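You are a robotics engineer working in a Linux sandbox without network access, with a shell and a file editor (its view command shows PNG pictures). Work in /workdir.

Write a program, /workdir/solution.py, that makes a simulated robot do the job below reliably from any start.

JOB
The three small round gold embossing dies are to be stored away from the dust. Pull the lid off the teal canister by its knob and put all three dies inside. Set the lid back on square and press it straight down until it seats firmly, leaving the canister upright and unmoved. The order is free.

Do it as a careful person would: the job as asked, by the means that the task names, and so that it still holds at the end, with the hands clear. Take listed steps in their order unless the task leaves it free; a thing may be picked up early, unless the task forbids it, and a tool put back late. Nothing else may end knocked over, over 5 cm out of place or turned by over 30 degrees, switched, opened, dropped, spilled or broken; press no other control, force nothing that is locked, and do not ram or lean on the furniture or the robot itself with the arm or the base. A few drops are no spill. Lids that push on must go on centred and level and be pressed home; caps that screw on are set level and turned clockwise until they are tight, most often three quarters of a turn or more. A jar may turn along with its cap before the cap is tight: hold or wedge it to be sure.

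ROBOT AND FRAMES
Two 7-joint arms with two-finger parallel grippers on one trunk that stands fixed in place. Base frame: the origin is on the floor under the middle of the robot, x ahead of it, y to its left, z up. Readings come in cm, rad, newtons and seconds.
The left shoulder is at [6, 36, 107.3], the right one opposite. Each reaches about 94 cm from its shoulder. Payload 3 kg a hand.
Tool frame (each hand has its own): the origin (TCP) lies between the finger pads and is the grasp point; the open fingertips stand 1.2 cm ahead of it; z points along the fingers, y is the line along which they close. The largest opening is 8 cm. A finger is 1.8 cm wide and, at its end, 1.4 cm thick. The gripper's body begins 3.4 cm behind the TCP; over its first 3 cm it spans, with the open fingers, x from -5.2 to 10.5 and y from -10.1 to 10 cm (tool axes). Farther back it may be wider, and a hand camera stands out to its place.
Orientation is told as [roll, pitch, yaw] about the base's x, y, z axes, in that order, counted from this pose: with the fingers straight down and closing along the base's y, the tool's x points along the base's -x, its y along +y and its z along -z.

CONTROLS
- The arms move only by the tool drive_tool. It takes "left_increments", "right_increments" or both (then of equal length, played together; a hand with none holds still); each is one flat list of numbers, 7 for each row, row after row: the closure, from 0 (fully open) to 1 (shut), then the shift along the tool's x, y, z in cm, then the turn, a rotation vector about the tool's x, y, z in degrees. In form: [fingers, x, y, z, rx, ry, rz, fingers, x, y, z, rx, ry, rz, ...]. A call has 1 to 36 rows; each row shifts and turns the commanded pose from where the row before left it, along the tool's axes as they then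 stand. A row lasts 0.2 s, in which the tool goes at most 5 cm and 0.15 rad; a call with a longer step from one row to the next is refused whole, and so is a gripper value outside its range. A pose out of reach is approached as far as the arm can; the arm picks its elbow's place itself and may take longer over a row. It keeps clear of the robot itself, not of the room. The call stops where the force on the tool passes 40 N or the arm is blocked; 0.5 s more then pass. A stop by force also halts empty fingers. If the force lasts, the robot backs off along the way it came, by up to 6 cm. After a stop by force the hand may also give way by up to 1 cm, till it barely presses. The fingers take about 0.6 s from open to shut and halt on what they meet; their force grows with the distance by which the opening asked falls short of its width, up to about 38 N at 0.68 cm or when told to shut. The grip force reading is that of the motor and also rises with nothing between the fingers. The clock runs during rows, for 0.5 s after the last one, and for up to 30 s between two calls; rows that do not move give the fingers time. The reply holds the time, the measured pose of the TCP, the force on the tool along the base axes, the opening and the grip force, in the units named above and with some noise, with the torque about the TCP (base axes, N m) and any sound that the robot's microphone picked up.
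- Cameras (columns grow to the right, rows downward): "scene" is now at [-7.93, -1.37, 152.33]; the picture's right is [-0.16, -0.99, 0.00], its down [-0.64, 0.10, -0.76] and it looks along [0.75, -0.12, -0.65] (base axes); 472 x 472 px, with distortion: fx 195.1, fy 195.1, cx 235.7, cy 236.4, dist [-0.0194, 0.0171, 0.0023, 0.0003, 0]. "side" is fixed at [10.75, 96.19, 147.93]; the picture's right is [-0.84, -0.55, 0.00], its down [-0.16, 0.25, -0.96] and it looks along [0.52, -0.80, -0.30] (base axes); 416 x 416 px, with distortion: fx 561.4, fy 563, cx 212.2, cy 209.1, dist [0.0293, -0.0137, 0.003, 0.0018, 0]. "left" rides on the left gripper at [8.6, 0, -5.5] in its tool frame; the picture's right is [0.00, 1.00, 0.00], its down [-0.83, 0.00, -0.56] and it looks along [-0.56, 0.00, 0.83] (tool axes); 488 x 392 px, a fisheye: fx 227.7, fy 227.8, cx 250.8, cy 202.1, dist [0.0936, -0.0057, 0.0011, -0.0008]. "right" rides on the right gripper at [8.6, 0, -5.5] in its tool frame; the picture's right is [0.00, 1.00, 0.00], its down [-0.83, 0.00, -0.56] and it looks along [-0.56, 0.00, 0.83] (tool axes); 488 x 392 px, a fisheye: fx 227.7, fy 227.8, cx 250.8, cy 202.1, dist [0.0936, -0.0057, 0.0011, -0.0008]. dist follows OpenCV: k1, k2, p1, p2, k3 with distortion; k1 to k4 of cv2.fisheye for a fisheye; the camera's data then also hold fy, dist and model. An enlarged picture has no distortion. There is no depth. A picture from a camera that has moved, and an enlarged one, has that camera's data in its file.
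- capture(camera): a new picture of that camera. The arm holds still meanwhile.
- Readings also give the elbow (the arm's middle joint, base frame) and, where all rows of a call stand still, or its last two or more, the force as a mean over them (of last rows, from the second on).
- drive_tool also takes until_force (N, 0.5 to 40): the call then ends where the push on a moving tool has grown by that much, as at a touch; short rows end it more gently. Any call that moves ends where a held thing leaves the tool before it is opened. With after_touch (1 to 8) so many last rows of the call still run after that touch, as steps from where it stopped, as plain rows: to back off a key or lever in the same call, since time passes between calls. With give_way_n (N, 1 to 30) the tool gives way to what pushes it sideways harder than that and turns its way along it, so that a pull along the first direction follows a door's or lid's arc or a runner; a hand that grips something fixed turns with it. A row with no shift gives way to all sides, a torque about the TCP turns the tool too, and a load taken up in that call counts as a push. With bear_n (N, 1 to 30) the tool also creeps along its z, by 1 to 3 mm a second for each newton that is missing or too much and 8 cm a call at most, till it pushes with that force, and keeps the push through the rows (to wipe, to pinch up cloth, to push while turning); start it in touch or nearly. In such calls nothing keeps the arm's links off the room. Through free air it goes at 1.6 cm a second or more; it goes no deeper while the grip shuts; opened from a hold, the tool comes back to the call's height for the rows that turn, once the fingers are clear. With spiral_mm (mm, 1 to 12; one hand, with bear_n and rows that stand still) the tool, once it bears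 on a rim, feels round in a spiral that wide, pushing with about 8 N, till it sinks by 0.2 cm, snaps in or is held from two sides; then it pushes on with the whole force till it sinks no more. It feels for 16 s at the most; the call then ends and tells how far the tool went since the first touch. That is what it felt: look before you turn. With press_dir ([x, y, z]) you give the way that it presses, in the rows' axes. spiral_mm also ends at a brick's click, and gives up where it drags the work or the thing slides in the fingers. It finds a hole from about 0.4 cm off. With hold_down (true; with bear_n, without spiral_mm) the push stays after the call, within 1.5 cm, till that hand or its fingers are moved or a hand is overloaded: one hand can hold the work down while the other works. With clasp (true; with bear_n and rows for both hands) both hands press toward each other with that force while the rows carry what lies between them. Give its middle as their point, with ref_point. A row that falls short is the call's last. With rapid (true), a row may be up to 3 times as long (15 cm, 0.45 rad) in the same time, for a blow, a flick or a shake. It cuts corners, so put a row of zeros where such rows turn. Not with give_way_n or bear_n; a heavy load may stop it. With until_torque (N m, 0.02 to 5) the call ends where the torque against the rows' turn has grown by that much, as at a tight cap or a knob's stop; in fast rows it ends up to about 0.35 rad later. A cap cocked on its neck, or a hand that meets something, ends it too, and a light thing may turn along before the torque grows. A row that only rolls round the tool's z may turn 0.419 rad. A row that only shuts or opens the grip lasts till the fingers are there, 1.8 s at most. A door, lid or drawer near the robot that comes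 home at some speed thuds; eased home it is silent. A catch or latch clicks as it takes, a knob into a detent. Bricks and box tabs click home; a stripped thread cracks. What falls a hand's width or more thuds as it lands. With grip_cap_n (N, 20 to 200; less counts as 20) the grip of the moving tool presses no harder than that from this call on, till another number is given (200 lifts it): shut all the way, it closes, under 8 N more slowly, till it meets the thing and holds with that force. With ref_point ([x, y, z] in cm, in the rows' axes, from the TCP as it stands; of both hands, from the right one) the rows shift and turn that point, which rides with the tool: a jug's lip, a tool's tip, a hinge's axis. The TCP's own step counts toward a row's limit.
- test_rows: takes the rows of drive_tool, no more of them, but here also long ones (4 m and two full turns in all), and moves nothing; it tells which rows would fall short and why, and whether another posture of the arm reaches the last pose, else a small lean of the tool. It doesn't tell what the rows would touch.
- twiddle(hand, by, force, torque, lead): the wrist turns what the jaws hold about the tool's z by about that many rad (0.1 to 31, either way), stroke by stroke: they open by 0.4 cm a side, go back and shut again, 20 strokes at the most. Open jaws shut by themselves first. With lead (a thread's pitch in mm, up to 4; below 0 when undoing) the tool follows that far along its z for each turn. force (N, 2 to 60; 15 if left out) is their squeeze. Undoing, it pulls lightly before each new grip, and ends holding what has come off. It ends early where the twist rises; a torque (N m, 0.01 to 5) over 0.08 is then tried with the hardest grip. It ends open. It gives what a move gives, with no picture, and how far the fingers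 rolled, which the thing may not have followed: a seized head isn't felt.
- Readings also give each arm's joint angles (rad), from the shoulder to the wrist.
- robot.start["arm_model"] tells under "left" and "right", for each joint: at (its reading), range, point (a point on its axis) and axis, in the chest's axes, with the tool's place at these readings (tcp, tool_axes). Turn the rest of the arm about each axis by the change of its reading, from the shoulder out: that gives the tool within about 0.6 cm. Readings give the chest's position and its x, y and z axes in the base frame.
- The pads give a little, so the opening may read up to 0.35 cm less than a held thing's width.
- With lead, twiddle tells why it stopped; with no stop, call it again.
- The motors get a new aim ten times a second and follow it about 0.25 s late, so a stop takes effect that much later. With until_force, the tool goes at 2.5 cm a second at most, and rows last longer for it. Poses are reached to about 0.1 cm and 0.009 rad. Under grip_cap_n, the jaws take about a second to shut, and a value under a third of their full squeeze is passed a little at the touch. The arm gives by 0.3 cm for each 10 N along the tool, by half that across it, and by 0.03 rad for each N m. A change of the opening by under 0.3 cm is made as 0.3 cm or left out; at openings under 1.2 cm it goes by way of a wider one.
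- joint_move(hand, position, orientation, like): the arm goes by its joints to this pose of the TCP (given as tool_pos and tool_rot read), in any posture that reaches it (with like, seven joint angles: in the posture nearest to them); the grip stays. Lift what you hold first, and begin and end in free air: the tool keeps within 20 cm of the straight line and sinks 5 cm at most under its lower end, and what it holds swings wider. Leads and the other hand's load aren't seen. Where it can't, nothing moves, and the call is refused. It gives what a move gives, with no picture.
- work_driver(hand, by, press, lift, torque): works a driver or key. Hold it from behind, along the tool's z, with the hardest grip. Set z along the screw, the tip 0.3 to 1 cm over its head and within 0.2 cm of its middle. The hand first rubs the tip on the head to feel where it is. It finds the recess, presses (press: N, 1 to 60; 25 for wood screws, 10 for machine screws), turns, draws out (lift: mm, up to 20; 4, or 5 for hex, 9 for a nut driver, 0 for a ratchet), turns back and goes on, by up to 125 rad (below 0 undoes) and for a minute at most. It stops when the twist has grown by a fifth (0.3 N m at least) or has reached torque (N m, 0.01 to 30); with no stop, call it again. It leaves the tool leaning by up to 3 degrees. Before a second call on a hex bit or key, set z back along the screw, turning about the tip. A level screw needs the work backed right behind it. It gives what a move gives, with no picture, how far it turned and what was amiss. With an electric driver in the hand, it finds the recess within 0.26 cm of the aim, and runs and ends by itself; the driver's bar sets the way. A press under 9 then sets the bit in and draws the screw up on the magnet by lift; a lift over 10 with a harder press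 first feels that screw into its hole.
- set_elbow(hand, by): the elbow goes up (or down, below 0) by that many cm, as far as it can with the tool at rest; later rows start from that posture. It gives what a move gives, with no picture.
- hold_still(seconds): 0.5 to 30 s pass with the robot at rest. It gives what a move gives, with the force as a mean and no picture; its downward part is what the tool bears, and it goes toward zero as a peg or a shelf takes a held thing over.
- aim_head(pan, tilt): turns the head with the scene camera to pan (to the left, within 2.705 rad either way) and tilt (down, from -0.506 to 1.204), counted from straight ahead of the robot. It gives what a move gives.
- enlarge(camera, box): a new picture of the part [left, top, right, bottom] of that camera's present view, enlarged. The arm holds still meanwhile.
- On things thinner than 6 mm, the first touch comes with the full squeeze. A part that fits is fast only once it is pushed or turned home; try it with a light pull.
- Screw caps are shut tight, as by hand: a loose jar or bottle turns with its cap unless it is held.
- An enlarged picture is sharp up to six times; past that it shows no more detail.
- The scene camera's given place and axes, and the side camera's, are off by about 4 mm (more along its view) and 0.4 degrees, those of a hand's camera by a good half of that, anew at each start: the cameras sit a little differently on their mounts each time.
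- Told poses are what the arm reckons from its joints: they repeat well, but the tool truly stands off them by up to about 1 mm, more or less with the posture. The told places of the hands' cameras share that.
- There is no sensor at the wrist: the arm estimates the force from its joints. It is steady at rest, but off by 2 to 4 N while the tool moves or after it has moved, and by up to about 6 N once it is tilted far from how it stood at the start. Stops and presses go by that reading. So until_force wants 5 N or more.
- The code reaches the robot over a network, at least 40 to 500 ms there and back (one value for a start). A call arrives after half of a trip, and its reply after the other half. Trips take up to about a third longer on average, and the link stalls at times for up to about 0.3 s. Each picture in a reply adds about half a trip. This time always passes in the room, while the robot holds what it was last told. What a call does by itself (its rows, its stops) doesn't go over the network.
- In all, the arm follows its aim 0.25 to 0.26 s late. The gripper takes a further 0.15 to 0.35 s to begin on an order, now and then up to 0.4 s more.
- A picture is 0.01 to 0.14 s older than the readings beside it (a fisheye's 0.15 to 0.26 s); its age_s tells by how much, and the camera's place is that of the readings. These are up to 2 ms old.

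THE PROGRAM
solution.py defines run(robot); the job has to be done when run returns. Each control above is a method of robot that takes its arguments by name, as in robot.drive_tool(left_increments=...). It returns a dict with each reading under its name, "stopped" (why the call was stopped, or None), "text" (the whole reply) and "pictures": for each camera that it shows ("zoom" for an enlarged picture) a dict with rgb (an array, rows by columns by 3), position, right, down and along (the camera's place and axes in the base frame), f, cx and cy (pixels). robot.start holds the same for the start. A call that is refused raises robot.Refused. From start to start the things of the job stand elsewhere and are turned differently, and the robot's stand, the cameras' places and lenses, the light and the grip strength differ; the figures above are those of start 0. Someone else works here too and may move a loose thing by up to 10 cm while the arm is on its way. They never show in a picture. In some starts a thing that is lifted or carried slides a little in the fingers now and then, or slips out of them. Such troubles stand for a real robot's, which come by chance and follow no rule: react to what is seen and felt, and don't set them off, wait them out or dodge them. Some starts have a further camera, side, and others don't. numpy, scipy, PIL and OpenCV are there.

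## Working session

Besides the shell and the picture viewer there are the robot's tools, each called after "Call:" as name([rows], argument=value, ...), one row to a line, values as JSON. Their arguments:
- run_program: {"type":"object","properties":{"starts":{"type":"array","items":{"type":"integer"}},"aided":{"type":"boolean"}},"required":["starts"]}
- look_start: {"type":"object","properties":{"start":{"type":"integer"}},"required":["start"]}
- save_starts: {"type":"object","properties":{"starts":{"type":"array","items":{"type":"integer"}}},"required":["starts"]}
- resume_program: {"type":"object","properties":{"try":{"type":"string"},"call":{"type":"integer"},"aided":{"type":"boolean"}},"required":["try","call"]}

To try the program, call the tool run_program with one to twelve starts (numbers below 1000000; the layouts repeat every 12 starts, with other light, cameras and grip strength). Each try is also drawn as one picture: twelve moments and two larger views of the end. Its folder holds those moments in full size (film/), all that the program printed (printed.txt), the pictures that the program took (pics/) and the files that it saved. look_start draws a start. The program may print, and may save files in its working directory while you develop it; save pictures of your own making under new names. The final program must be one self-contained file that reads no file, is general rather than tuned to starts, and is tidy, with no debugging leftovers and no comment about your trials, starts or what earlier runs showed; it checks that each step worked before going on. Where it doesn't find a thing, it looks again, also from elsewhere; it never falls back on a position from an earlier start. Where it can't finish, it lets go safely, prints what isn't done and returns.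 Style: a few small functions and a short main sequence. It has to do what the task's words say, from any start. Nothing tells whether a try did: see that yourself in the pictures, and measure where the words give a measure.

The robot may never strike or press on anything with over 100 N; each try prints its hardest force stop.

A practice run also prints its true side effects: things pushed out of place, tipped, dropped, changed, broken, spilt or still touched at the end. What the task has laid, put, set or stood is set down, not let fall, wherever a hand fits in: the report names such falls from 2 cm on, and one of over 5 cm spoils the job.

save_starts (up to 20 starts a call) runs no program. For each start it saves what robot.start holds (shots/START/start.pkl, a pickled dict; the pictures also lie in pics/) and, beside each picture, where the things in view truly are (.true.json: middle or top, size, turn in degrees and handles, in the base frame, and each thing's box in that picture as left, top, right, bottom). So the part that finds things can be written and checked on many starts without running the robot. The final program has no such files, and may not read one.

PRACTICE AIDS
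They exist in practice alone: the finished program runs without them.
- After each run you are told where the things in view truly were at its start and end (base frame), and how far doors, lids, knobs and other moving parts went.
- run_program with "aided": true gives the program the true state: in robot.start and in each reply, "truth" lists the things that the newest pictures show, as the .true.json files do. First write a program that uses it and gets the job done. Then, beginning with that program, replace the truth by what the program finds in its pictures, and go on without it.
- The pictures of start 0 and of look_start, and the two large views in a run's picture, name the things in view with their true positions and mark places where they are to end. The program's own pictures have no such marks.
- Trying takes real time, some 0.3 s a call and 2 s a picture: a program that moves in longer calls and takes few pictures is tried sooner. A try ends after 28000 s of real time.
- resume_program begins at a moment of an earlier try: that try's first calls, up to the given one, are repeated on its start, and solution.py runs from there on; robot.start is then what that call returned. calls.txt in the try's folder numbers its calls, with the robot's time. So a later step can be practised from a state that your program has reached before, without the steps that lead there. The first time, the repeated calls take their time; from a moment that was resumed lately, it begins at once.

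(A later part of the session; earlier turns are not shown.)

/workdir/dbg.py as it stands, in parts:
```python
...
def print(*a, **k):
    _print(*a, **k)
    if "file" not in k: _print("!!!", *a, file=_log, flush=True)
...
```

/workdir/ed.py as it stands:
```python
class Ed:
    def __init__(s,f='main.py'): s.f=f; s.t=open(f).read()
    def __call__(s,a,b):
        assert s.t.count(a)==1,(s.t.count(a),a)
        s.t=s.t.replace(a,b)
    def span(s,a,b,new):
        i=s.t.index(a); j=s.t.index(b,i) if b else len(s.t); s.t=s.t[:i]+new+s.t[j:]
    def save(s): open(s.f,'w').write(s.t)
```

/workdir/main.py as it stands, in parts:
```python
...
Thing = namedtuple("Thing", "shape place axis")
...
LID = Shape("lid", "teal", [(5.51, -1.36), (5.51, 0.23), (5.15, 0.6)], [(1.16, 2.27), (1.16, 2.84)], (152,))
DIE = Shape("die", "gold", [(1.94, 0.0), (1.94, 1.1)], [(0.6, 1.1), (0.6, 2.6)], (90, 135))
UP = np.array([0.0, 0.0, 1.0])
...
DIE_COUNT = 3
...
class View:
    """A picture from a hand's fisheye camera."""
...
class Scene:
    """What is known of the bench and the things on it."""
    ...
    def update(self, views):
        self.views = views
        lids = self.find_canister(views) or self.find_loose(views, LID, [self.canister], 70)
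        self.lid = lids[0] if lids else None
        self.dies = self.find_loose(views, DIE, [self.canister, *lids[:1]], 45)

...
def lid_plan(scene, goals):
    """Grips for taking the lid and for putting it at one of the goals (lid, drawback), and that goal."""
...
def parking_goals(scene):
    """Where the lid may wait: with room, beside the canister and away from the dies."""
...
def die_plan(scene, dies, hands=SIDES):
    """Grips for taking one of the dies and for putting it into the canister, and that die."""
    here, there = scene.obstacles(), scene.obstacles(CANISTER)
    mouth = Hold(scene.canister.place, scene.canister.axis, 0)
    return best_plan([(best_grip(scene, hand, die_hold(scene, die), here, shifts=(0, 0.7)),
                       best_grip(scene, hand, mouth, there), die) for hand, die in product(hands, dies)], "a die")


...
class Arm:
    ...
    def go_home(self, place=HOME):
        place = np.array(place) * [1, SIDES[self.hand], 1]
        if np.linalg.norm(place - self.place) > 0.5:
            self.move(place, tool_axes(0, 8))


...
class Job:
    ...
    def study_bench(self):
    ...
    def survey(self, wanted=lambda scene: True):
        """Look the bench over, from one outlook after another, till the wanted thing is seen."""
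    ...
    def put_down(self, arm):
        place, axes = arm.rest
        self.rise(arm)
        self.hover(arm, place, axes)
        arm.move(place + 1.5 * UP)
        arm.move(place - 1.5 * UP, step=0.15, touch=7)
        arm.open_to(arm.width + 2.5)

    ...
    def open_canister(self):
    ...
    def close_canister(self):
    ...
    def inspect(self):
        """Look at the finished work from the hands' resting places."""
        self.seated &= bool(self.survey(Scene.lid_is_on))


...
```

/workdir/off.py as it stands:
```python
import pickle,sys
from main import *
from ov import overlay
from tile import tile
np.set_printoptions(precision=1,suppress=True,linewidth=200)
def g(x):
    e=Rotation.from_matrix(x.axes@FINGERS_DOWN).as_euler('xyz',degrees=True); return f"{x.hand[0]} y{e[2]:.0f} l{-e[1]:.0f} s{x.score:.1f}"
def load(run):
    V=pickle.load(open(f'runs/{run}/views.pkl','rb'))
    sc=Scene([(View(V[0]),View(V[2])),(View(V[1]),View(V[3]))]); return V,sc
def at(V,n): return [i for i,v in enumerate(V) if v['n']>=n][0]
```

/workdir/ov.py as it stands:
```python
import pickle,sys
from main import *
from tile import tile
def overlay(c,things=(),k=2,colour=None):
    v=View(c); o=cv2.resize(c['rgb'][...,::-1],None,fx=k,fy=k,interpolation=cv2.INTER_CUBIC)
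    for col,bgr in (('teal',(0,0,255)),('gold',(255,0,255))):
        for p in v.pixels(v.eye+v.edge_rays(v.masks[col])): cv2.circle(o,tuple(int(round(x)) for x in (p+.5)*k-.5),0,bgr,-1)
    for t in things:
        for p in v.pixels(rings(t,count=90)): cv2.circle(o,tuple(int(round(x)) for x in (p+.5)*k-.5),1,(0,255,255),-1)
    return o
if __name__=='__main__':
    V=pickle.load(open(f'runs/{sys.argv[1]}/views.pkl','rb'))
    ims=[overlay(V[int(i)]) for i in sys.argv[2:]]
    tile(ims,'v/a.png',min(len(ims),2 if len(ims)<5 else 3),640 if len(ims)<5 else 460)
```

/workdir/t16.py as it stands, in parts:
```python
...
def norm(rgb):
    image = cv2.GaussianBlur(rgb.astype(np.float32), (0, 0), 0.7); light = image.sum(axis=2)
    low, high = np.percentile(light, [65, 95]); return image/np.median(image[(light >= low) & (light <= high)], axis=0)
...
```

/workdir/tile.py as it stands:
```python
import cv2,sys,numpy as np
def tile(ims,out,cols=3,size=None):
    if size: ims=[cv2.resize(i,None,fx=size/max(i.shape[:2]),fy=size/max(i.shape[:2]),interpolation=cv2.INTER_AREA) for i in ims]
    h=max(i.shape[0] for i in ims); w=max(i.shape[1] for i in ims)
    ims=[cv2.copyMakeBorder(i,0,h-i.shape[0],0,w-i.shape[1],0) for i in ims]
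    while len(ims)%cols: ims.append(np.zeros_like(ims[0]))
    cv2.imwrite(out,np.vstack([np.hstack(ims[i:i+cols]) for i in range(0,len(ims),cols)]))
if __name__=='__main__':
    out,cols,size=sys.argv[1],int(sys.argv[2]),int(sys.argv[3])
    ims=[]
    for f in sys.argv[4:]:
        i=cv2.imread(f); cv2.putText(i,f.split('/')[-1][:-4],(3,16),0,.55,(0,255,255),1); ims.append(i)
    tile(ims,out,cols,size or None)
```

View /workdir/v/a.png

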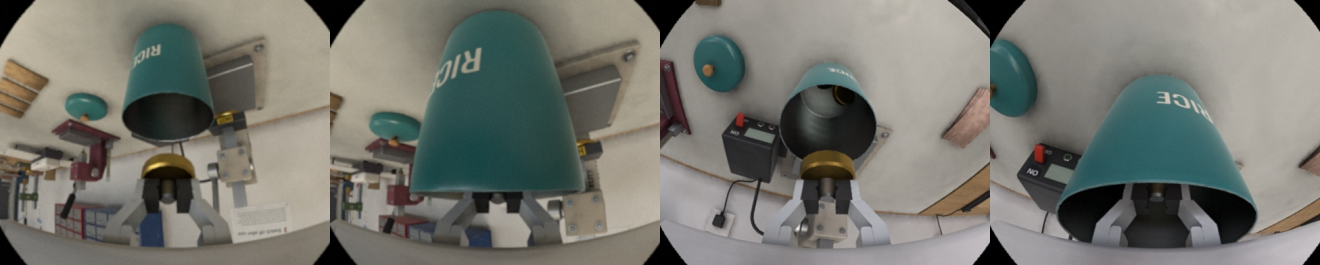

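```bash
cd /workdir && cat > t23.py <<'E'
from off import *
import copy
V,sc0=load('026_start102'); sc0.update([View(V[4]),View(V[5])]); c0=sc0.canister.place.copy(); maps=[]
for off in ((0,-15),(0,5),(5,-5),(-10,5)):
    d=np.array([*off,0.]); sc=copy.deepcopy(sc0); sc.fixtures=sc.fixtures+d; sc.canister=sc.canister._replace(place=c0+d); sc.lid=sc.lid._replace(place=sc.lid.place+d); sc.dies=[]
    for v in sc.views: v.eye=v.eye+d
    try:
        a,b,goal=lid_plan(sc,parking_goals(sc)); sc.lid=goal; s=f"{g(a)} > {g(b)}"; a,b,_=lid_plan(sc,[(sc.canister._replace(shape=LID),0)]); s+=f" back {g(b)}"
    except Trouble as e: s=str(e)
    print(sc.canister.place,s); rows=[]
    for x in range(12,-26,-3):
        row=''
        for y in range(33,-34,-3):
            p=sc.canister.place*[1,1,0]+[x+1.7,y,sc.level]
            if np.hypot(x,y)<7.3: row+='O'; continue
            if np.linalg.norm((p-sc.lid.place)[:2])<7.5: row+='L'; continue
            if np.linalg.norm((sc.fixtures-p)[:,:2],axis=1).min()<2: row+='#'; continue
            die=Thing(DIE,p,UP); sc.dies=[die]
            try: row+=die_plan(sc,[die])[0].hand[0].replace('l','.').replace('r',',')
            except Trouble: row+='X'
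        rows.append(f'{x:4d} '+row)
    maps.append(rows)
for r in zip(*maps): print(' '.join(r))
E
time python3 t23.py
```

```text
[ 81.3 -17.  104. ] r y15 l15 s20.9 > r y0 l8 s17.7 back r y15 l15 s20.9
[ 81.3   3.  104. ] l y-25 l22 s19.6 > l y-24 l15 s16.0 back l y-25 l22 s19.6
[ 86.3  -7.  104. ] r y21 l29 s18.4 > r y-11 l22 s16.4 back r y21 l29 s18.4
[ 71.3   3.  104. ] r y31 l6 s20.6 > r y15 l-0 s17.9 back r y31 l6 s20.6
  12 XXXXXXXX##########XXXXX   12 ..XXXXXX##########XXXXX   12 XXXXXXXX##########XXXXX   12 ........##########,,,X,
   9 XXXXXXXX#X########,,XXX    9 .......X#X########,,XXX    9 XXXXXXXX#X########XXXXX    9 ........#X########,,,,,
   6 XXXXXXXXXXOOOXXX,LL,,,,    6 ........XXOOOXXX,,,,,,,    6 XXXXXXXXXXOOOXXXX,LLLXX    6 ........XXOOOXXX,,L,,,,
   3 XXXXX,,XXOOOOOXXLLLL,,,    3 ........XOOOOOXX,,,,,,,    3 XXXXXXXXXOOOOOXX,LLLL,,    3 ........XOOOOOXXLLLLL,,
   0 XXX,,,,XXOOOOOXLLLLL,,,    0 .........OOOOO,,,,,,,,,    0 XXXXXXXXXOOOOOX,,LLLLL,    0 .........OOOOOX,LLLLL,,
  -3 X,,,,,,,,OOOOO,LLLLL,,,   -3 .........OOOOO,,,,,,,,,   -3 XXXXXXXXXOOOOO,,,LLLL,,   -3 .........OOOOO,,LLLLL,,
  -6 ,,,,,,,,,,OOO,,,LLLL,,,   -6 ..........OOO,,,,,,,,,,   -6 XXXXXX,X,,OOO,,,,,LLL,,   -6 ..........OOO,,,,LLL,,,
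  -9 ,,,,,,,,,,,,,,,,,,,,,,,   -9 ........LLL,.,,,,,,,,,,   -9 XXXX,,,,,,,,,,,,,,,,,,,   -9 ............,,,,,,,,,,,
 -12 ,,,,,,,,,,,,,,,,,,,,,,,  -12 ........LLLL.,,,,,,,,,,  -12 XXX,,,,,,,,,,,,,,,,,,,,  -12 ............,,,,,,,,,,,
 -15 ,,,,,,,,,,,,,,,,,,,,,,,  -15 .......LLLLL..,..,,,,,,  -15 XX,,,,,,,,,,,,,,,,,,,,,  -15 ............,,,,,,,,,,,
 -18 ,,,,,,,,,,,,,,,,,,,,,,,  -18 ........LLLL......,,,,,  -18 ,,,,,,,,,,,,,,,,,,,,,,,  -18 ............,,,,,,,,,,,
 -21 ,,,,,,,,,,,,,,,,,,,,,,,  -21 ........LLL........,,,,  -21 ,,,,,,,,,,,,,,,,,,,,,,,  -21 ............,,,,,,,,,,,
 -24 ,,,,,,,,,,,,,,,,,,,,,,,  -24 ....................,,,  -24 ,,,,,,,,,,,,,,,,,,,,,,,  -24 ..............,,,,,,,,,
real	0m57.196s
user	0m56.996s
sys	0m0.445s
```

```bash
cd /workdir && python3 - <<'E'
from ed import Ed
r=Ed()
r.span("    def inspect(self):","\n\ndef run",'''    def inspect(self):
        """Look the finished work over for a lid that has come off and for dies left out."""
        self.seated &= self.survey(Scene.lid_is_on)
        self.stored = min(self.stored, DIE_COUNT - len(self.scene.dies))
''')
r('''                print(f"{step.__name__}: {trouble}")''','''                print(f"Trouble in {step.__name__}: {trouble}.")''')
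r('''        for arm in self.arms.values():
            arm.go_home()
        return seen''','''        for arm in self.arms.values():
            arm.go_home()
        return bool(seen)''')
r('''    def close_canister(self):
''','''    def close_canister(self):
        """Fetch the lid from wherever it lies and seat it."""
''')
r('''    def open_canister(self):
''','''    def open_canister(self):
        """Pull the lid off by its knob and lay it on a free spot of the bench."""
''')
r('''    def study_bench(self):
''','''    def study_bench(self):
        """Find the bench, the canister and whatever else stands there from pairs of views."""
''')
r('''    def put_down(self, arm):
''','''    def put_down(self, arm):
        """Lower the load onto its resting place till it touches, and let go."""
''')
r('''class Job:
''','''class Job:
    """The steps of the job, and how far it has come."""

''')
r('''    def update(self, views):
''','''    def update(self, views):
        """Find the canister, the lid and the loose dies afresh."""
''')
r.save()
E
awk 'length>120{print FILENAME": "FNR}' main.py; python3 -m pyflakes main.py 2>&1 | head; grep -n "open(\|truth\|pickle\|start [0-9]" main.py; cp main.py solution.py; cp main.py main_v3.py; python3 -c "import solution"; tail -32 solution.py
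```

```text
python3.13: No module named pyflakes
        """Fetch the lid from wherever it lies and seat it."""
        scene = self.scene
        if not self.survey(lambda scene: scene.lid):
            raise Trouble("the lid is not in sight")
        if scene.lid.axis[2] < 0:
            self.turn_lid_over()
            raise Trouble("the lid lay upside down and was turned over")
        take, put, _ = lid_plan(scene, [(scene.canister._replace(shape=LID), 0)])
        arm, held = self.take_lid(take)
        if not scene.lid_is_on():
            self.rise(arm)
            self.hover(arm, knob(scene.canister).place, put.axes)
        self.press_lid(arm, self.align_lid(arm, held))

    def inspect(self):
        """Look the finished work over for a lid that has come off and for dies left out."""
        self.seated &= self.survey(Scene.lid_is_on)
        self.stored = min(self.stored, DIE_COUNT - len(self.scene.dies))


def run(robot):
    job = Job(robot)
    for _ in range(ROUNDS):
        if job.attempt(job.study_bench) and job.attempt(job.open_canister):
            job.attempt(job.store_dies)
            job.attempt(job.close_canister)
        if job.scene and job.attempt(job.inspect) and job.seated and not job.scene.dies:
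            break
    if job.stored < DIE_COUNT:
        print(f"Not done: only {job.stored} of {DIE_COUNT} dies are known to be in the canister.")
    if not job.seated:
        print("Not done: the lid is not pressed home.")
```

Call:
run_program(starts=[2000,2001,2002,2003,2004,2005,2006,2007,2008,2009,2010,2011])

```text
start 2000: the program ran to its end; ended at 251 s after 148 calls; force stops 0; side effects: none; picture: runs/027_start2000/film.png
truly, at the start (base frame, cm): canister middle [77.2, -16.8, 97.3], turned -90.0 degrees; embossing die middle [69.4, -3.8, 91.3], turned -173.0 degrees; embossing die middle [57.6, -23.7, 91.3], turned 94.0 degrees; embossing die middle [61.9, -11.3, 91.3], turned -63.0 degrees; blank tag middle [63.0, -42.0, 90.4], turned -92.0 degrees; blank tag middle [63.0, -42.0, 90.1], turned -87.0 degrees; blank tag middle [63.0, -48.8, 90.4], turned -91.0 degrees; blank tag middle [63.0, -48.8, 90.1], turned -92.0 degrees; blank tag middle [63.0, -55.6, 90.4], turned -89.0 degrees; blank tag middle [63.0, -55.6, 90.1], turned -93.0 degrees; lid middle [76.3, -16.8, 104.8], turned -90.0 degrees; blank tag middle [63.0, -62.4, 90.4], turned -91.0 degrees; blank tag middle [63.0, -62.4, 90.1], turned -87.0 degrees
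truly, at the end (base frame, cm): canister middle [77.1, -16.8, 97.3], turned -90.0 degrees; embossing die middle [76.4, -13.9, 92.8], turned -130.0 degrees; embossing die middle [74.8, -16.7, 91.9], turned 103.0 degrees; embossing die middle [79.0, -18.7, 92.5], turned 162.0 degrees; lid middle [76.2, -16.8, 104.8], turned -89.0 degrees; blank tag middle [63.0, -42.0, 90.4], turned -92.0 degrees; blank tag middle [63.0, -42.0, 90.1], turned -87.0 degrees; blank tag middle [63.0, -48.8, 90.4], turned -91.0 degrees; blank tag middle [63.0, -48.8, 90.1], turned -92.0 degrees; gift card board middle [71.0, 18.0, 91.0], turned -95.0 degrees; gift card board middle [71.0, 18.0, 90.7], turned -90.0 degrees; blank tag middle [63.0, -55.6, 90.4], turned -89.0 degrees; blank tag middle [63.0, -55.6, 90.1], turned -93.0 degrees; gift card board middle [71.0, 17.7, 90.4], turned -87.0 degrees; gift card board middle [71.0, 17.8, 90.1], turned -86.0 degrees
truly, parts that move: moisture meter on button slides from 0 (shut) to 4 (open) mm: -0 at the start, -0 to -0 on the way, -0 at the end; hot embosser lever turns from 0 (shut) to 90 (open) degrees: -0 at the start, -0 to -0 on the way, -0 at the end; hot embosser ram slides from -2 (shut) to 41 (open) mm: -0 at the start, -0 to -0 on the way, -0 at the end; hot embosser switch turns from 0 (shut) to 48 (open) degrees: -0 at the start, -0 to -0 on the way, -0 at the end; top grey drawer cabinet drawer slides from 0 (shut) to 315 (open) mm: 0 at the start, 0 to 0 on the way, 0 at the end; tag punch ram slides from -2 (shut) to 23 (open) mm: -0 at the start, -0 to -0 on the way, -0 at the end; tag punch lever turns from 0 (shut) to 70 (open) degrees: -0 at the start, -0 to -0 on the way, -0 at the end; second grey drawer cabinet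 drawer slides from 0 (shut) to 315 (open) mm: 0 at the start, 0 to 0 on the way, 0 at the end
Trouble in store_dies: the die is not where it was.
Trouble in store_dies: the load slipped out of the fingers.
Trouble in store_dies: the load slipped out of the fingers.
Trouble in close_canister: the load slipped out of the fingers.

start 2001: the program ran to its end; ended at 185 s after 103 calls; force stops 0; side effects: none; picture: runs/027_start2001/film.png
truly, at the start (base frame, cm): canister middle [82.2, -1.8, 97.3], turned -90.0 degrees; embossing die middle [77.4, 21.5, 91.3], turned -105.0 degrees; embossing die middle [70.9, -8.9, 91.3], turned -99.0 degrees; embossing die middle [65.7, 12.9, 91.3], turned -110.0 degrees
truly, at the end (base frame, cm): canister middle [82.1, -1.8, 97.3], turned -89.0 degrees; embossing die middle [82.7, 1.5, 92.3], turned 112.0 degrees; embossing die middle [83.9, -2.9, 93.1], turned -97.0 degrees; embossing die middle [80.5, -3.8, 92.0], turned -112.0 degrees; blank tag middle [68.0, -33.8, 90.4], turned -91.0 degrees; blank tag middle [68.0, -33.8, 90.1], turned -92.0 degrees; blank tag middle [68.0, -40.6, 90.4], turned -89.0 degrees; blank tag middle [68.0, -27.0, 90.4], turned -92.0 degrees; blank tag middle [68.0, -40.6, 90.1], turned -93.0 degrees; blank tag middle [68.0, -27.0, 90.1], turned -87.0 degrees; blank tag middle [68.0, -47.4, 90.4], turned -91.0 degrees; blank tag middle [68.0, -47.4, 90.1], turned -87.0 degrees; gift card board middle [76.0, 33.0, 91.0], turned -95.0 degrees; gift card board middle [76.0, 33.0, 90.7], turned -90.0 degrees; gift card board middle [76.0, 32.7, 90.4], turned -87.0 degrees; gift card board middle [76.0, 32.8, 90.1], turned -86.0 degrees
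truly, parts that move: hot embosser lever turns from 0 (shut) to 90 (open) degrees: -0 at the start, -0 to -0 on the way, -0 at the end; hot embosser ram slides from -2 (shut) to 41 (open) mm: -0 at the start, -0 to -0 on the way, -0 at the end; hot embosser switch turns from 0 (shut) to 48 (open) degrees: -0 at the start, -0 to -0 on the way, -0 at the end; top grey drawer cabinet drawer slides from 0 (shut) to 315 (open) mm: 0 at the start, 0 to 0 on the way, 0 at the end; tag punch ram slides from -2 (shut) to 23 (open) mm: -0 at the start, -0 to -0 on the way, -0 at the end; tag punch lever turns from 0 (shut) to 70 (open) degrees: -0 at the start, -0 to -0 on the way, -0 at the end; top blue drawer cabinet drawer slides from 0 (shut) to 315 (open) mm: 0 at the start, 0 to 0 on the way, 0 at the end; second blue drawer cabinet drawer slides from 0 (shut) to 315 (open) mm: 0 at the start, 0 to 0 on the way, 0 at the end

start 2002: the program ran to its end; ended at 173 s after 103 calls; force stops 0; side effects: none; picture: runs/027_start2002/film.png
truly, at the start (base frame, cm): canister middle [72.2, 3.2, 97.3], turned -90.0 degrees; embossing die middle [67.0, 16.7, 91.3], turned 147.0 degrees; embossing die middle [53.9, -12.5, 91.3], turned -40.0 degrees; embossing die middle [61.1, 7.9, 91.3], turned 15.0 degrees; lid middle [71.3, 3.2, 104.8], turned -90.0 degrees; gift card board middle [66.0, 38.0, 91.0], turned -95.0 degrees; gift card board middle [66.0, 38.0, 90.7], turned -90.0 degrees; gift card board middle [66.0, 37.7, 90.4], turned -87.0 degrees; gift card board middle [66.0, 37.8, 90.1], turned -86.0 degrees; hot embosser lever middle [88.4, 2.8, 119.3], turned to -0.0 degrees (shut 0.0, open 90.0)
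truly, at the end (base frame, cm): canister middle [72.3, 3.1, 97.3], turned -90.0 degrees; embossing die middle [71.9, 0.2, 92.8], turned -164.0 degrees; embossing die middle [70.0, 3.4, 91.9], turned -38.0 degrees; embossing die middle [74.7, 6.0, 92.5], turned -113.0 degrees; blank tag middle [58.0, -35.6, 90.4], turned -89.0 degrees; blank tag middle [58.0, -35.6, 90.1], turned -93.0 degrees; blank tag middle [58.0, -28.8, 90.4], turned -91.0 degrees; blank tag middle [58.0, -28.8, 90.1], turned -92.0 degrees; blank tag middle [58.0, -42.4, 90.4], turned -91.0 degrees; tag punch lever middle [84.8, -45.2, 112.2], turned to -0.0 degrees (shut 0.0, open 70.0); blank tag middle [58.0, -42.4, 90.1], turned -87.0 degrees; gift card board middle [66.0, 38.0, 91.0], turned -95.0 degrees; gift card board middle [66.0, 38.0, 90.7], turned -90.0 degrees; blank tag middle [58.0, -22.0, 90.4], turned -92.0 degrees; gift card board middle [66.0, 37.7, 90.4], turned -87.0 degrees; blank tag middle [58.0, -22.0, 90.1], turned -87.0 degrees
truly, parts that move: hot embosser lever turns from 0 (shut) to 90 (open) degrees: -0 at the start, -0 to -0 on the way, -0 at the end; tag punch lever turns from 0 (shut) to 70 (open) degrees: -0 at the start, -0 to -0 on the way, -0 at the end; tag punch ram slides from -2 (shut) to 23 (open) mm: -0 at the start, -0 to -0 on the way, -0 at the end; hot embosser ram slides from -2 (shut) to 41 (open) mm: -0 at the start, -0 to -0 on the way, -0 at the end; hot embosser switch turns from 0 (shut) to 48 (open) degrees: -0 at the start, -0 to -0 on the way, -0 at the end; top grey drawer cabinet drawer slides from 0 (shut) to 315 (open) mm: 0 at the start, 0 to 0 on the way, 0 at the end; second grey drawer cabinet drawer slides from 0 (shut) to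 315 (open) mm: 0 at the start, 0 to 0 on the way, 0 at the end; top blue drawer cabinet drawer slides from 0 (shut) to 315 (open) mm: 0 at the start, 0 to 0 on the way, 0 at the end

start 2003: the program ran to its end; ended at 207 s after 103 calls; force stops 0; side effects: none; picture: runs/027_start2003/film.png
truly, at the start (base frame, cm): canister middle [82.2, -6.8, 97.3], turned -90.0 degrees; embossing die middle [75.5, 18.1, 91.3], turned -69.0 degrees; embossing die middle [70.1, -12.8, 91.3], turned 95.0 degrees; embossing die middle [62.2, 8.5, 91.3], turned 171.0 degrees; blank tag middle [68.0, -32.0, 90.4], turned -92.0 degrees; blank tag middle [68.0, -32.0, 90.1], turned -87.0 degrees; blank tag middle [68.0, -38.8, 90.4], turned -91.0 degrees; lid middle [81.3, -6.8, 104.8], turned -90.0 degrees; blank tag middle [68.0, -38.8, 90.1], turned -92.0 degrees
truly, at the end (base frame, cm): canister middle [82.2, -6.8, 97.3], turned -91.0 degrees; embossing die middle [83.0, -9.5, 92.3], turned 169.0 degrees; embossing die middle [83.6, -5.5, 92.4], turned 89.0 degrees; embossing die middle [79.9, -6.9, 91.9], turned 145.0 degrees; blank tag middle [68.0, -32.0, 90.4], turned -92.0 degrees; blank tag middle [68.0, -32.0, 90.1], turned -87.0 degrees; blank tag middle [68.0, -38.8, 90.4], turned -91.0 degrees; blank tag middle [68.0, -38.8, 90.1], turned -92.0 degrees; blank tag middle [68.0, -45.6, 90.4], turned -89.0 degrees; blank tag middle [68.0, -45.6, 90.1], turned -93.0 degrees; gift card board middle [76.0, 28.0, 91.0], turned -95.0 degrees; gift card board middle [76.0, 27.9, 90.7], turned -90.0 degrees; blank tag middle [68.0, -52.4, 90.4], turned -91.0 degrees; blank tag middle [68.0, -52.4, 90.1], turned -87.0 degrees; gift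 card board middle [76.0, 27.7, 90.4], turned -87.0 degrees; gift card board middle [76.0, 27.8, 90.1], turned -86.0 degrees
truly, parts that move: hot embosser lever turns from 0 (shut) to 90 (open) degrees: -0 at the start, -0 to -0 on the way, -0 at the end; hot embosser ram slides from -2 (shut) to 41 (open) mm: -0 at the start, -0 to -0 on the way, -0 at the end; hot embosser switch turns from 0 (shut) to 48 (open) degrees: -0 at the start, -0 to -0 on the way, -0 at the end; top grey drawer cabinet drawer slides from 0 (shut) to 315 (open) mm: 0 at the start, 0 to 0 on the way, 0 at the end; tag punch ram slides from -2 (shut) to 23 (open) mm: -0 at the start, -0 to -0 on the way, -0 at the end; top blue drawer cabinet drawer slides from 0 (shut) to 315 (open) mm: 0 at the start, 0 to 0 on the way, 0 at the end; second blue drawer cabinet drawer slides from 0 (shut) to 315 (open) mm: 0 at the start, 0 to 0 on the way, 0 at the end; second grey drawer cabinet drawer slides from 0 (shut) to 315 (open) mm: 0 at the start, 0 to 0 on the way, 0 at the end

start 2004: the program ran to its end; ended at 220 s after 103 calls; force stops 0; side effects: none; picture: runs/027_start2004/film.png
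truly, at the start (base frame, cm): canister middle [82.2, -1.8, 97.3], turned -90.0 degrees; embossing die middle [87.5, 20.9, 91.3], turned -124.0 degrees; embossing die middle [68.6, -6.1, 91.3], turned 124.0 degrees; embossing die middle [74.9, 16.5, 91.3], turned 125.0 degrees; lid middle [81.3, -1.8, 104.8], turned -90.0 degrees; gift card board middle [76.0, 33.0, 91.0], turned -95.0 degrees; gift card board middle [76.0, 33.0, 90.7], turned -90.0 degrees; gift card board middle [76.0, 32.7, 90.4], turned -87.0 degrees; gift card board middle [76.0, 32.8, 90.1], turned -86.0 degrees
truly, at the end (base frame, cm): canister middle [81.9, -1.8, 97.3], turned -90.0 degrees; embossing die middle [80.0, 0.2, 93.0], turned -165.0 degrees; embossing die middle [84.0, -0.5, 92.4], turned 122.0 degrees; embossing die middle [79.6, -2.6, 91.9], turned 130.0 degrees; blank tag middle [68.0, -33.8, 90.4], turned -91.0 degrees; blank tag middle [68.0, -33.8, 90.1], turned -92.0 degrees; blank tag middle [68.0, -40.6, 90.4], turned -89.0 degrees; blank tag middle [68.0, -27.0, 90.4], turned -92.0 degrees; blank tag middle [68.0, -40.6, 90.1], turned -93.0 degrees; blank tag middle [68.0, -27.0, 90.1], turned -87.0 degrees; blank tag middle [68.0, -47.4, 90.4], turned -91.0 degrees; blank tag middle [68.0, -47.4, 90.1], turned -87.0 degrees; gift card board middle [76.0, 33.0, 91.0], turned -95.0 degrees; gift card board middle [76.0, 33.0, 90.7], turned -90.0 degrees; gift card board middle [76.0, 32.7, 90.4], turned -87.0 degrees; gift card board middle [76.0, 32.8, 90.1], turned -86.0 degrees
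truly, parts that move: hot embosser lever turns from 0 (shut) to 90 (open) degrees: -0 at the start, -0 to -0 on the way, -0 at the end; hot embosser ram slides from -2 (shut) to 41 (open) mm: -0 at the start, -0 to -0 on the way, -0 at the end; hot embosser switch turns from 0 (shut) to 48 (open) degrees: -0 at the start, -0 to -0 on the way, -0 at the end; top grey drawer cabinet drawer slides from 0 (shut) to 315 (open) mm: 0 at the start, 0 to 0 on the way, 0 at the end; tag punch ram slides from -2 (shut) to 23 (open) mm: -0 at the start, -0 to -0 on the way, -0 at the end; tag punch lever turns from 0 (shut) to 70 (open) degrees: -0 at the start, -0 to -0 on the way, -0 at the end; top blue drawer cabinet drawer slides from 0 (shut) to 315 (open) mm: 0 at the start, 0 to 0 on the way, 0 at the end; second blue drawer cabinet drawer slides from 0 (shut) to 315 (open) mm: 0 at the start, 0 to 0 on the way, 0 at the end

start 2005: the program ran to its end; ended at 228 s after 126 calls; force stops 0; side effects: none; picture: runs/027_start2005/film.png
truly, at the start (base frame, cm): canister middle [72.2, -6.8, 97.3], turned -90.0 degrees; embossing die middle [66.6, 9.0, 91.3], turned 174.0 degrees; embossing die middle [58.1, -17.6, 91.3], turned -106.0 degrees; embossing die middle [55.1, 3.4, 91.3], turned -151.0 degrees; lid middle [71.3, -6.8, 104.8], turned -90.0 degrees; gift card board middle [66.0, 28.0, 91.0], turned -95.0 degrees; gift card board middle [66.0, 28.0, 90.7], turned -90.0 degrees; blank tag middle [58.0, -32.0, 90.4], turned -92.0 degrees; gift card board middle [66.0, 27.7, 90.4], turned -87.0 degrees; blank tag middle [58.0, -32.0, 90.1], turned -87.0 degrees; gift card board middle [66.0, 27.8, 90.1], turned -86.0 degrees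; hot embosser lever middle [88.4, -7.2, 119.3], turned to -0.0 degrees (shut 0.0, open 90.0); blank tag middle [58.0, -38.8, 90.4], turned -91.0 degrees; blank tag middle [58.0, -38.8, 90.1], turned -92.0 degrees; blank tag middle [58.0, -45.6, 90.4], turned -89.0 degrees; blank tag middle [58.0, -45.6, 90.1], turned -93.0 degrees
truly, at the end (base frame, cm): canister middle [72.3, -6.8, 97.3], turned -90.0 degrees; embossing die middle [72.5, -6.1, 93.2], turned -149.0 degrees; embossing die middle [70.0, -7.1, 91.9], turned -105.0 degrees; embossing die middle [75.7, -6.6, 92.6], turned -38.0 degrees; blank tag middle [58.0, -32.0, 90.4], turned -92.0 degrees; blank tag middle [58.0, -32.0, 90.1], turned -87.0 degrees; blank tag middle [58.0, -38.8, 90.4], turned -91.0 degrees; blank tag middle [58.0, -38.8, 90.1], turned -92.0 degrees; blank tag middle [58.0, -45.6, 90.4], turned -89.0 degrees; gift card board middle [66.0, 28.0, 91.0], turned -95.0 degrees; blank tag middle [58.0, -45.6, 90.1], turned -93.0 degrees; gift card board middle [66.0, 28.0, 90.7], turned -90.0 degrees; gift card board middle [66.0, 27.7, 90.4], turned -87.0 degrees; gift card board middle [66.0, 27.8, 90.1], turned -86.0 degrees; lid middle [71.4, -6.8, 104.8], turned -89.0 degrees; blank tag middle [58.0, -52.4, 90.4], turned -91.0 degrees
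truly, parts that move: hot embosser lever turns from 0 (shut) to 90 (open) degrees: -0 at the start, -0 to -0 on the way, -0 at the end; tag punch lever turns from 0 (shut) to 70 (open) degrees: -0 at the start, -0 to -0 on the way, -0 at the end; tag punch ram slides from -2 (shut) to 23 (open) mm: -0 at the start, -0 to -0 on the way, -0 at the end; hot embosser ram slides from -2 (shut) to 41 (open) mm: -0 at the start, -0 to -0 on the way, -0 at the end; hot embosser switch turns from 0 (shut) to 48 (open) degrees: -0 at the start, -0 to -0 on the way, -0 at the end; top grey drawer cabinet drawer slides from 0 (shut) to 315 (open) mm: 0 at the start, 0 to 0 on the way, 0 at the end; second grey drawer cabinet drawer slides from 0 (shut) to 315 (open) mm: 0 at the start, 0 to 0 on the way, 0 at the end; top blue drawer cabinet drawer slides from 0 (shut) to 315 (open) mm: 0 at the start, 0 to 0 on the way, 0 at the end
Trouble in store_dies: the load slipped out of the fingers.
Trouble in store_dies: the load slipped out of the fingers.

start 2006: the program ran to its end; ended at 199 s after 103 calls; force stops 0; side effects: none; picture: runs/027_start2006/film.png
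truly, at the start (base frame, cm): canister middle [72.2, -11.8, 97.3], turned -90.0 degrees; embossing die middle [74.0, 2.4, 91.3], turned -179.0 degrees; embossing die middle [60.6, -19.3, 91.3], turned -66.0 degrees; embossing die middle [57.2, -1.2, 91.3], turned 160.0 degrees; lid middle [71.3, -11.8, 104.8], turned -90.0 degrees; gift card board middle [66.0, 23.0, 91.0], turned -95.0 degrees; gift card board middle [66.0, 23.0, 90.7], turned -90.0 degrees; gift card board middle [66.0, 22.7, 90.4], turned -87.0 degrees; gift card board middle [66.0, 22.8, 90.1], turned -86.0 degrees
truly, at the end (base frame, cm): canister middle [72.3, -11.4, 97.3], turned -90.0 degrees; embossing die middle [71.6, -9.1, 92.2], turned 96.0 degrees; embossing die middle [74.3, -12.2, 92.5], turned -92.0 degrees; embossing die middle [70.1, -11.9, 91.9], turned -176.0 degrees; blank tag middle [58.0, -37.0, 90.4], turned -92.0 degrees; blank tag middle [58.0, -37.0, 90.1], turned -87.0 degrees; lid middle [71.4, -11.4, 104.7], turned -90.0 degrees; blank tag middle [58.0, -43.8, 90.4], turned -91.0 degrees; blank tag middle [58.0, -43.8, 90.1], turned -92.0 degrees; gift card board middle [66.0, 23.0, 91.0], turned -95.0 degrees; gift card board middle [66.0, 23.0, 90.7], turned -90.0 degrees; gift card board middle [66.0, 22.7, 90.4], turned -87.0 degrees; blank tag middle [58.0, -50.6, 90.4], turned -89.0 degrees; blank tag middle [58.0, -50.6, 90.1], turned -93.0 degrees; gift card board middle [66.0, 22.8, 90.1], turned -86.0 degrees; hot embosser lever middle [88.4, -12.2, 119.3], turned to -0.0 degrees (shut 0.0, open 90.0)
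truly, parts that move: moisture meter on button slides from 0 (shut) to 4 (open) mm: -0 at the start, -0 to -0 on the way, -0 at the end; tag punch lever turns from 0 (shut) to 70 (open) degrees: -0 at the start, -0 to -0 on the way, -0 at the end; tag punch ram slides from -2 (shut) to 23 (open) mm: -0 at the start, -0 to -0 on the way, -0 at the end; hot embosser lever turns from 0 (shut) to 90 (open) degrees: -0 at the start, -0 to -0 on the way, -0 at the end; hot embosser ram slides from -2 (shut) to 41 (open) mm: -0 at the start, -0 to -0 on the way, -0 at the end; hot embosser switch turns from 0 (shut) to 48 (open) degrees: -0 at the start, -0 to -0 on the way, -0 at the end; top grey drawer cabinet drawer slides from 0 (shut) to 315 (open) mm: 0 at the start, 0 to 0 on the way, 0 at the end; top blue drawer cabinet drawer slides from 0 (shut) to 315 (open) mm: 0 at the start, 0 to 0 on the way, 0 at the end

start 2007: the program ran to its end; ended at 210 s after 112 calls; force stops 0; side effects: none; picture: runs/027_start2007/film.png
truly, at the start (base frame, cm): canister middle [77.2, 3.2, 97.3], turned -90.0 degrees; embossing die middle [73.1, 17.7, 91.3], turned -161.0 degrees; embossing die middle [62.3, -15.5, 91.3], turned 126.0 degrees; embossing die middle [61.9, 10.3, 91.3], turned 178.0 degrees
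truly, at the end (base frame, cm): canister middle [77.2, 2.9, 97.3], turned -92.0 degrees; embossing die middle [78.2, 0.5, 92.3], turned 70.0 degrees; embossing die middle [77.8, 5.3, 92.9], turned 126.0 degrees; embossing die middle [75.0, 3.3, 91.9], turned 178.0 degrees; blank tag middle [63.0, -35.6, 90.4], turned -89.0 degrees; blank tag middle [63.0, -35.6, 90.1], turned -93.0 degrees; blank tag middle [63.0, -28.8, 90.4], turned -91.0 degrees; blank tag middle [63.0, -28.8, 90.1], turned -92.0 degrees; blank tag middle [63.0, -42.4, 90.4], turned -91.0 degrees; blank tag middle [63.0, -42.4, 90.1], turned -87.0 degrees; blank tag middle [63.0, -22.0, 90.4], turned -92.0 degrees; blank tag middle [63.0, -22.0, 90.1], turned -87.0 degrees; gift card board middle [71.0, 38.0, 91.0], turned -95.0 degrees; gift card board middle [71.0, 38.0, 90.7], turned -90.0 degrees; gift card board middle [71.0, 37.7, 90.4], turned -87.0 degrees; gift card board middle [71.0, 37.8, 90.1], turned -86.0 degrees
truly, parts that move: tag punch lever turns from 0 (shut) to 70 (open) degrees: -0 at the start, -0 to -0 on the way, -0 at the end; hot embosser lever turns from 0 (shut) to 90 (open) degrees: -0 at the start, -0 to -0 on the way, -0 at the end; hot embosser ram slides from -2 (shut) to 41 (open) mm: -0 at the start, -0 to -0 on the way, -0 at the end; hot embosser switch turns from 0 (shut) to 48 (open) degrees: -0 at the start, -0 to -0 on the way, -0 at the end; top grey drawer cabinet drawer slides from 0 (shut) to 315 (open) mm: 0 at the start, 0 to 0 on the way, 0 at the end; tag punch ram slides from -2 (shut) to 23 (open) mm: -0 at the start, -0 to -0 on the way, -0 at the end; top blue drawer cabinet drawer slides from 0 (shut) to 315 (open) mm: 0 at the start,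 0 to 0 on the way, 0 at the end; second grey drawer cabinet drawer slides from 0 (shut) to 315 (open) mm: 0 at the start, 0 to 0 on the way, 0 at the end
Trouble in store_dies: the die is not where it was.

start 2008: the program ran to its end; ended at 219 s after 112 calls; force stops 0; side effects: none; picture: runs/027_start2008/film.png
truly, at the start (base frame, cm): canister middle [77.2, -11.8, 97.3], turned -90.0 degrees; embossing die middle [73.9, 8.8, 91.3], turned 2.0 degrees; embossing die middle [60.6, -20.7, 91.3], turned 23.0 degrees; embossing die middle [64.9, -7.5, 91.3], turned 84.0 degrees; lid middle [76.3, -11.8, 104.8], turned -90.0 degrees; blank tag middle [63.0, -37.0, 90.4], turned -92.0 degrees; blank tag middle [63.0, -37.0, 90.1], turned -87.0 degrees; hot embosser lever middle [93.4, -12.2, 119.3], turned to -0.0 degrees (shut 0.0, open 90.0); gift card board middle [71.0, 23.0, 91.0], turned -95.0 degrees; gift card board middle [71.0, 22.9, 90.7], turned -90.0 degrees; gift card board middle [71.0, 22.7, 90.4], turned -87.0 degrees
truly, at the end (base frame, cm): canister middle [76.6, -11.9, 97.2], turned -91.0 degrees; embossing die middle [78.8, -14.3, 92.4], turned 98.0 degrees; embossing die middle [74.4, -11.3, 91.9], turned 39.0 degrees; embossing die middle [75.3, -13.8, 92.0], turned -73.0 degrees; blank tag middle [63.0, -37.0, 90.4], turned -92.0 degrees; blank tag middle [63.0, -37.0, 90.1], turned -87.0 degrees; blank tag middle [63.0, -43.8, 90.4], turned -91.0 degrees; blank tag middle [63.0, -43.8, 90.1], turned -92.0 degrees; lid middle [75.8, -11.9, 104.7], turned -90.0 degrees; blank tag middle [63.0, -50.6, 90.4], turned -89.0 degrees; blank tag middle [63.0, -50.6, 90.1], turned -93.0 degrees; gift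 card board middle [71.0, 23.0, 91.0], turned -95.0 degrees; gift card board middle [71.0, 22.9, 90.7], turned -90.0 degrees; gift card board middle [71.0, 22.7, 90.4], turned -87.0 degrees; gift card board middle [71.0, 22.8, 90.1], turned -86.0 degrees; blank tag middle [63.0, -57.4, 90.4], turned -91.0 degrees
truly, parts that move: hot embosser lever turns from 0 (shut) to 90 (open) degrees: -0 at the start, -0 to -0 on the way, -0 at the end; tag punch lever turns from 0 (shut) to 70 (open) degrees: -0 at the start, -0 to -0 on the way, -0 at the end; hot embosser ram slides from -2 (shut) to 41 (open) mm: -0 at the start, -0 to -0 on the way, -0 at the end; hot embosser switch turns from 0 (shut) to 48 (open) degrees: -0 at the start, -0 to -0 on the way, -0 at the end; top grey drawer cabinet drawer slides from 0 (shut) to 315 (open) mm: 0 at the start, 0 to 0 on the way, 0 at the end; tag punch ram slides from -2 (shut) to 23 (open) mm: -0 at the start, -0 to -0 on the way, -0 at the end; second grey drawer cabinet drawer slides from 0 (shut) to 315 (open) mm: 0 at the start, 0 to 0 on the way, 0 at the end; top blue drawer cabinet drawer slides from 0 (shut) to 315 (open) mm: 0 at the start, 0 to 0 on the way, 0 at the end
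Trouble in store_dies: the die is not where it was.

start 2009: the program ran to its end; ended at 193 s after 103 calls; force stops 0; side effects: none; picture: runs/027_start2009/film.png
truly, at the start (base frame, cm): canister middle [77.2, -11.8, 97.3], turned -90.0 degrees; embossing die middle [71.0, 11.7, 91.3], turned 4.0 degrees; embossing die middle [61.9, -13.5, 91.3], turned 112.0 degrees; embossing die middle [61.3, 3.4, 91.3], turned 175.0 degrees; blank tag middle [63.0, -37.0, 90.4], turned -92.0 degrees; blank tag middle [63.0, -37.0, 90.1], turned -87.0 degrees; lid middle [76.3, -11.8, 104.8], turned -90.0 degrees; blank tag middle [63.0, -43.8, 90.4], turned -91.0 degrees; blank tag middle [63.0, -43.8, 90.1], turned -92.0 degrees
truly, at the end (base frame, cm): canister middle [76.7, -11.8, 97.3], turned -90.0 degrees; embossing die middle [76.6, -15.1, 92.2], turned 56.0 degrees; embossing die middle [74.4, -11.4, 91.9], turned 123.0 degrees; embossing die middle [80.5, -12.1, 92.6], turned 24.0 degrees; blank tag middle [63.0, -37.0, 90.4], turned -92.0 degrees; blank tag middle [63.0, -37.0, 90.1], turned -87.0 degrees; blank tag middle [63.0, -43.8, 90.4], turned -91.0 degrees; blank tag middle [63.0, -43.8, 90.1], turned -92.0 degrees; lid middle [75.9, -11.8, 104.8], turned -105.0 degrees; blank tag middle [63.0, -50.6, 90.4], turned -89.0 degrees; blank tag middle [63.0, -50.6, 90.1], turned -93.0 degrees; gift card board middle [71.0, 23.0, 91.0], turned -95.0 degrees; gift card board middle [71.0, 23.0, 90.7], turned -90.0 degrees; gift card board middle [71.0, 22.7, 90.4], turned -87.0 degrees; gift card board middle [71.0, 22.8, 90.1], turned -86.0 degrees; blank tag middle [63.0, -57.4, 90.4], turned -91.0 degrees
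truly, parts that move: tag punch lever turns from 0 (shut) to 70 (open) degrees: -0 at the start, -0 to -0 on the way, -0 at the end; hot embosser lever turns from 0 (shut) to 90 (open) degrees: -0 at the start, -0 to -0 on the way, -0 at the end; hot embosser ram slides from -2 (shut) to 41 (open) mm: -0 at the start, -0 to -0 on the way, -0 at the end; hot embosser switch turns from 0 (shut) to 48 (open) degrees: -0 at the start, -0 to -0 on the way, -0 at the end; top grey drawer cabinet drawer slides from 0 (shut) to 315 (open) mm: 0 at the start, 0 to 0 on the way, 0 at the end; tag punch ram slides from -2 (shut) to 23 (open) mm: -0 at the start, -0 to -0 on the way, -0 at the end; second grey drawer cabinet drawer slides from 0 (shut) to 315 (open) mm: 0 at the start, 0 to 0 on the way, 0 at the end; top blue drawer cabinet drawer slides from 0 (shut) to 315 (open) mm: 0 at the start, 0 to 0 on the way, 0 at the end

start 2010: the program ran to its end; ended at 172 s after 103 calls; force stops 0; side effects: none; picture: runs/027_start2010/film.png
truly, at the start (base frame, cm): canister middle [82.2, -1.8, 97.3], turned -90.0 degrees; embossing die middle [75.2, 22.5, 91.3], turned -170.0 degrees; embossing die middle [64.9, -8.9, 91.3], turned -135.0 degrees; embossing die middle [73.2, 13.2, 91.3], turned -1.0 degrees
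truly, at the end (base frame, cm): canister middle [82.4, -2.0, 97.3], turned -92.0 degrees; embossing die middle [85.2, -3.9, 92.6], turned 174.0 degrees; embossing die middle [80.4, -0.8, 92.0], turned -132.0 degrees; embossing die middle [80.4, -3.7, 92.6], turned -175.0 degrees; blank tag middle [68.0, -33.8, 90.4], turned -91.0 degrees; blank tag middle [68.0, -33.8, 90.1], turned -92.0 degrees; blank tag middle [68.0, -40.6, 90.4], turned -89.0 degrees; blank tag middle [68.0, -27.0, 90.4], turned -92.0 degrees; blank tag middle [68.0, -40.6, 90.1], turned -93.0 degrees; blank tag middle [68.0, -27.0, 90.1], turned -87.0 degrees; blank tag middle [68.0, -47.4, 90.4], turned -91.0 degrees; blank tag middle [68.0, -47.4, 90.1], turned -87.0 degrees; gift card board middle [76.0, 33.0, 91.0], turned -95.0 degrees; gift card board middle [76.0, 32.9, 90.7], turned -90.0 degrees; gift card board middle [76.0, 32.7, 90.4], turned -87.0 degrees; gift card board middle [76.0, 32.8, 90.1], turned -86.0 degrees
truly, parts that move: hot embosser lever turns from 0 (shut) to 90 (open) degrees: -0 at the start, -0 to -0 on the way, -0 at the end; hot embosser ram slides from -2 (shut) to 41 (open) mm: -0 at the start, -0 to -0 on the way, -0 at the end; hot embosser switch turns from 0 (shut) to 48 (open) degrees: -0 at the start, -0 to -0 on the way, -0 at the end; top grey drawer cabinet drawer slides from 0 (shut) to 315 (open) mm: 0 at the start, 0 to 0 on the way, 0 at the end; tag punch ram slides from -2 (shut) to 23 (open) mm: -0 at the start, -0 to -0 on the way, -0 at the end; tag punch lever turns from 0 (shut) to 70 (open) degrees: -0 at the start, -0 to -0 on the way, -0 at the end; second grey drawer cabinet drawer slides from 0 (shut) to 315 (open) mm: 0 at the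 start, 0 to 0 on the way, 0 at the end; top blue drawer cabinet drawer slides from 0 (shut) to 315 (open) mm: 0 at the start, 0 to 0 on the way, 0 at the end

start 2011: the program ran to its end; ended at 210 s after 113 calls; force stops 0; side effects: none; picture: runs/027_start2011/film.png
truly, at the start (base frame, cm): canister middle [72.2, 3.2, 97.3], turned -90.0 degrees; embossing die middle [67.8, 16.0, 91.3], turned -12.0 degrees; embossing die middle [61.5, -16.2, 91.3], turned -111.0 degrees; embossing die middle [57.9, 5.7, 91.3], turned 70.0 degrees; lid middle [71.3, 3.2, 104.8], turned -90.0 degrees; hot embosser lever middle [88.4, 2.8, 119.3], turned to -0.0 degrees (shut 0.0, open 90.0); blank tag middle [58.0, -22.0, 90.4], turned -92.0 degrees; blank tag middle [58.0, -22.0, 90.1], turned -87.0 degrees; blank tag middle [58.0, -28.8, 90.4], turned -91.0 degrees; blank tag middle [58.0, -28.8, 90.1], turned -92.0 degrees; hot embosser switch middle [82.7, -13.0, 93.2], turned to -0.0 degrees (shut 0.0, open 48.0); tag punch lever middle [84.8, -45.2, 112.2], turned to -0.0 degrees (shut 0.0, open 70.0); tag punch ram middle [85.0, -40.0, 103.7], slid to -0.0 (shut -0.2, open 2.3); blank tag middle [58.0, -35.6, 90.4], turned -89.0 degrees; blank tag middle [58.0, -35.6, 90.1], turned -93.0 degrees; hot embosser ram middle [88.0, 8.0, 102.6], slid to -0.0 (shut -0.2, open 4.1)
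truly, at the end (base frame, cm): canister middle [72.0, 2.9, 97.3], turned -86.0 degrees; embossing die middle [70.2, 5.0, 92.8], turned 16.0 degrees; embossing die middle [69.7, 2.1, 91.9], turned -97.0 degrees; embossing die middle [74.4, 4.0, 92.5], turned 129.0 degrees; blank tag middle [58.0, -35.6, 90.4], turned -89.0 degrees; blank tag middle [58.0, -35.6, 90.1], turned -93.0 degrees; blank tag middle [58.0, -28.8, 90.4], turned -91.0 degrees; blank tag middle [58.0, -28.8, 90.1], turned -92.0 degrees; blank tag middle [58.0, -42.4, 90.4], turned -91.0 degrees; tag punch lever middle [84.8, -45.2, 112.2], turned to -0.0 degrees (shut 0.0, open 70.0); blank tag middle [58.0, -42.4, 90.1], turned -87.0 degrees; gift card board middle [66.0, 38.0, 91.0], turned -95.0 degrees; blank tag middle [58.0, -22.0, 90.4], turned -92.0 degrees; gift card board middle [66.0, 38.0, 90.7], turned -90.0 degrees; blank tag middle [58.0, -22.0, 90.1], turned -87.0 degrees; gift card board middle [66.0, 37.7, 90.4], turned -87.0 degrees
truly, parts that move: hot embosser lever turns from 0 (shut) to 90 (open) degrees: -0 at the start, -0 to -0 on the way, -0 at the end; hot embosser switch turns from 0 (shut) to 48 (open) degrees: -0 at the start, -0 to -0 on the way, -0 at the end; tag punch lever turns from 0 (shut) to 70 (open) degrees: -0 at the start, -0 to -0 on the way, -0 at the end; tag punch ram slides from -2 (shut) to 23 (open) mm: -0 at the start, -0 to -0 on the way, -0 at the end; hot embosser ram slides from -2 (shut) to 41 (open) mm: -0 at the start, -0 to -0 on the way, -0 at the end; top grey drawer cabinet drawer slides from 0 (shut) to 315 (open) mm: 0 at the start, 0 to 0 on the way, 0 at the end; top blue drawer cabinet drawer slides from 0 (shut) to 315 (open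) mm: 0 at the start, 0 to 0 on the way, 0 at the end; second blue drawer cabinet drawer slides from 0 (shut) to 315 (open) mm: 0 at the start, 0 to 0 on the way, 0 at the end
Trouble in store_dies: the die is not where it was.
```

```bash
cd /workdir && ls runs/027_start2007 runs/027_start2007/pics | head -20 | tr '\n' ' '; echo; python3 - <<'E'
import glob,cv2,numpy as np,json
from tile import tile
ims=[]
for d in sorted(glob.glob('runs/027_*')):
    f=sorted(glob.glob(d+'/pics/*.png'))
    i=cv2.imread(f[-3])[10:310,94:394].copy(); cv2.putText(i,d[-4:],(3,20),0,.7,(0,255,255),2); ims.append(i)
tile(ims,'v/a.png',6,220)
E
cmp main.py solution.py && echo same
```

```text
runs/027_start2007: calls.txt film film.png pics printed.txt solution.py  runs/027_start2007/pics: 000_left.json 000_left.png 000_right.json 000_right.png 000_scene.json 000_scene.png 000_side.json 000_side.png 003_left.json 003_left.png 004_right.json 
same
```

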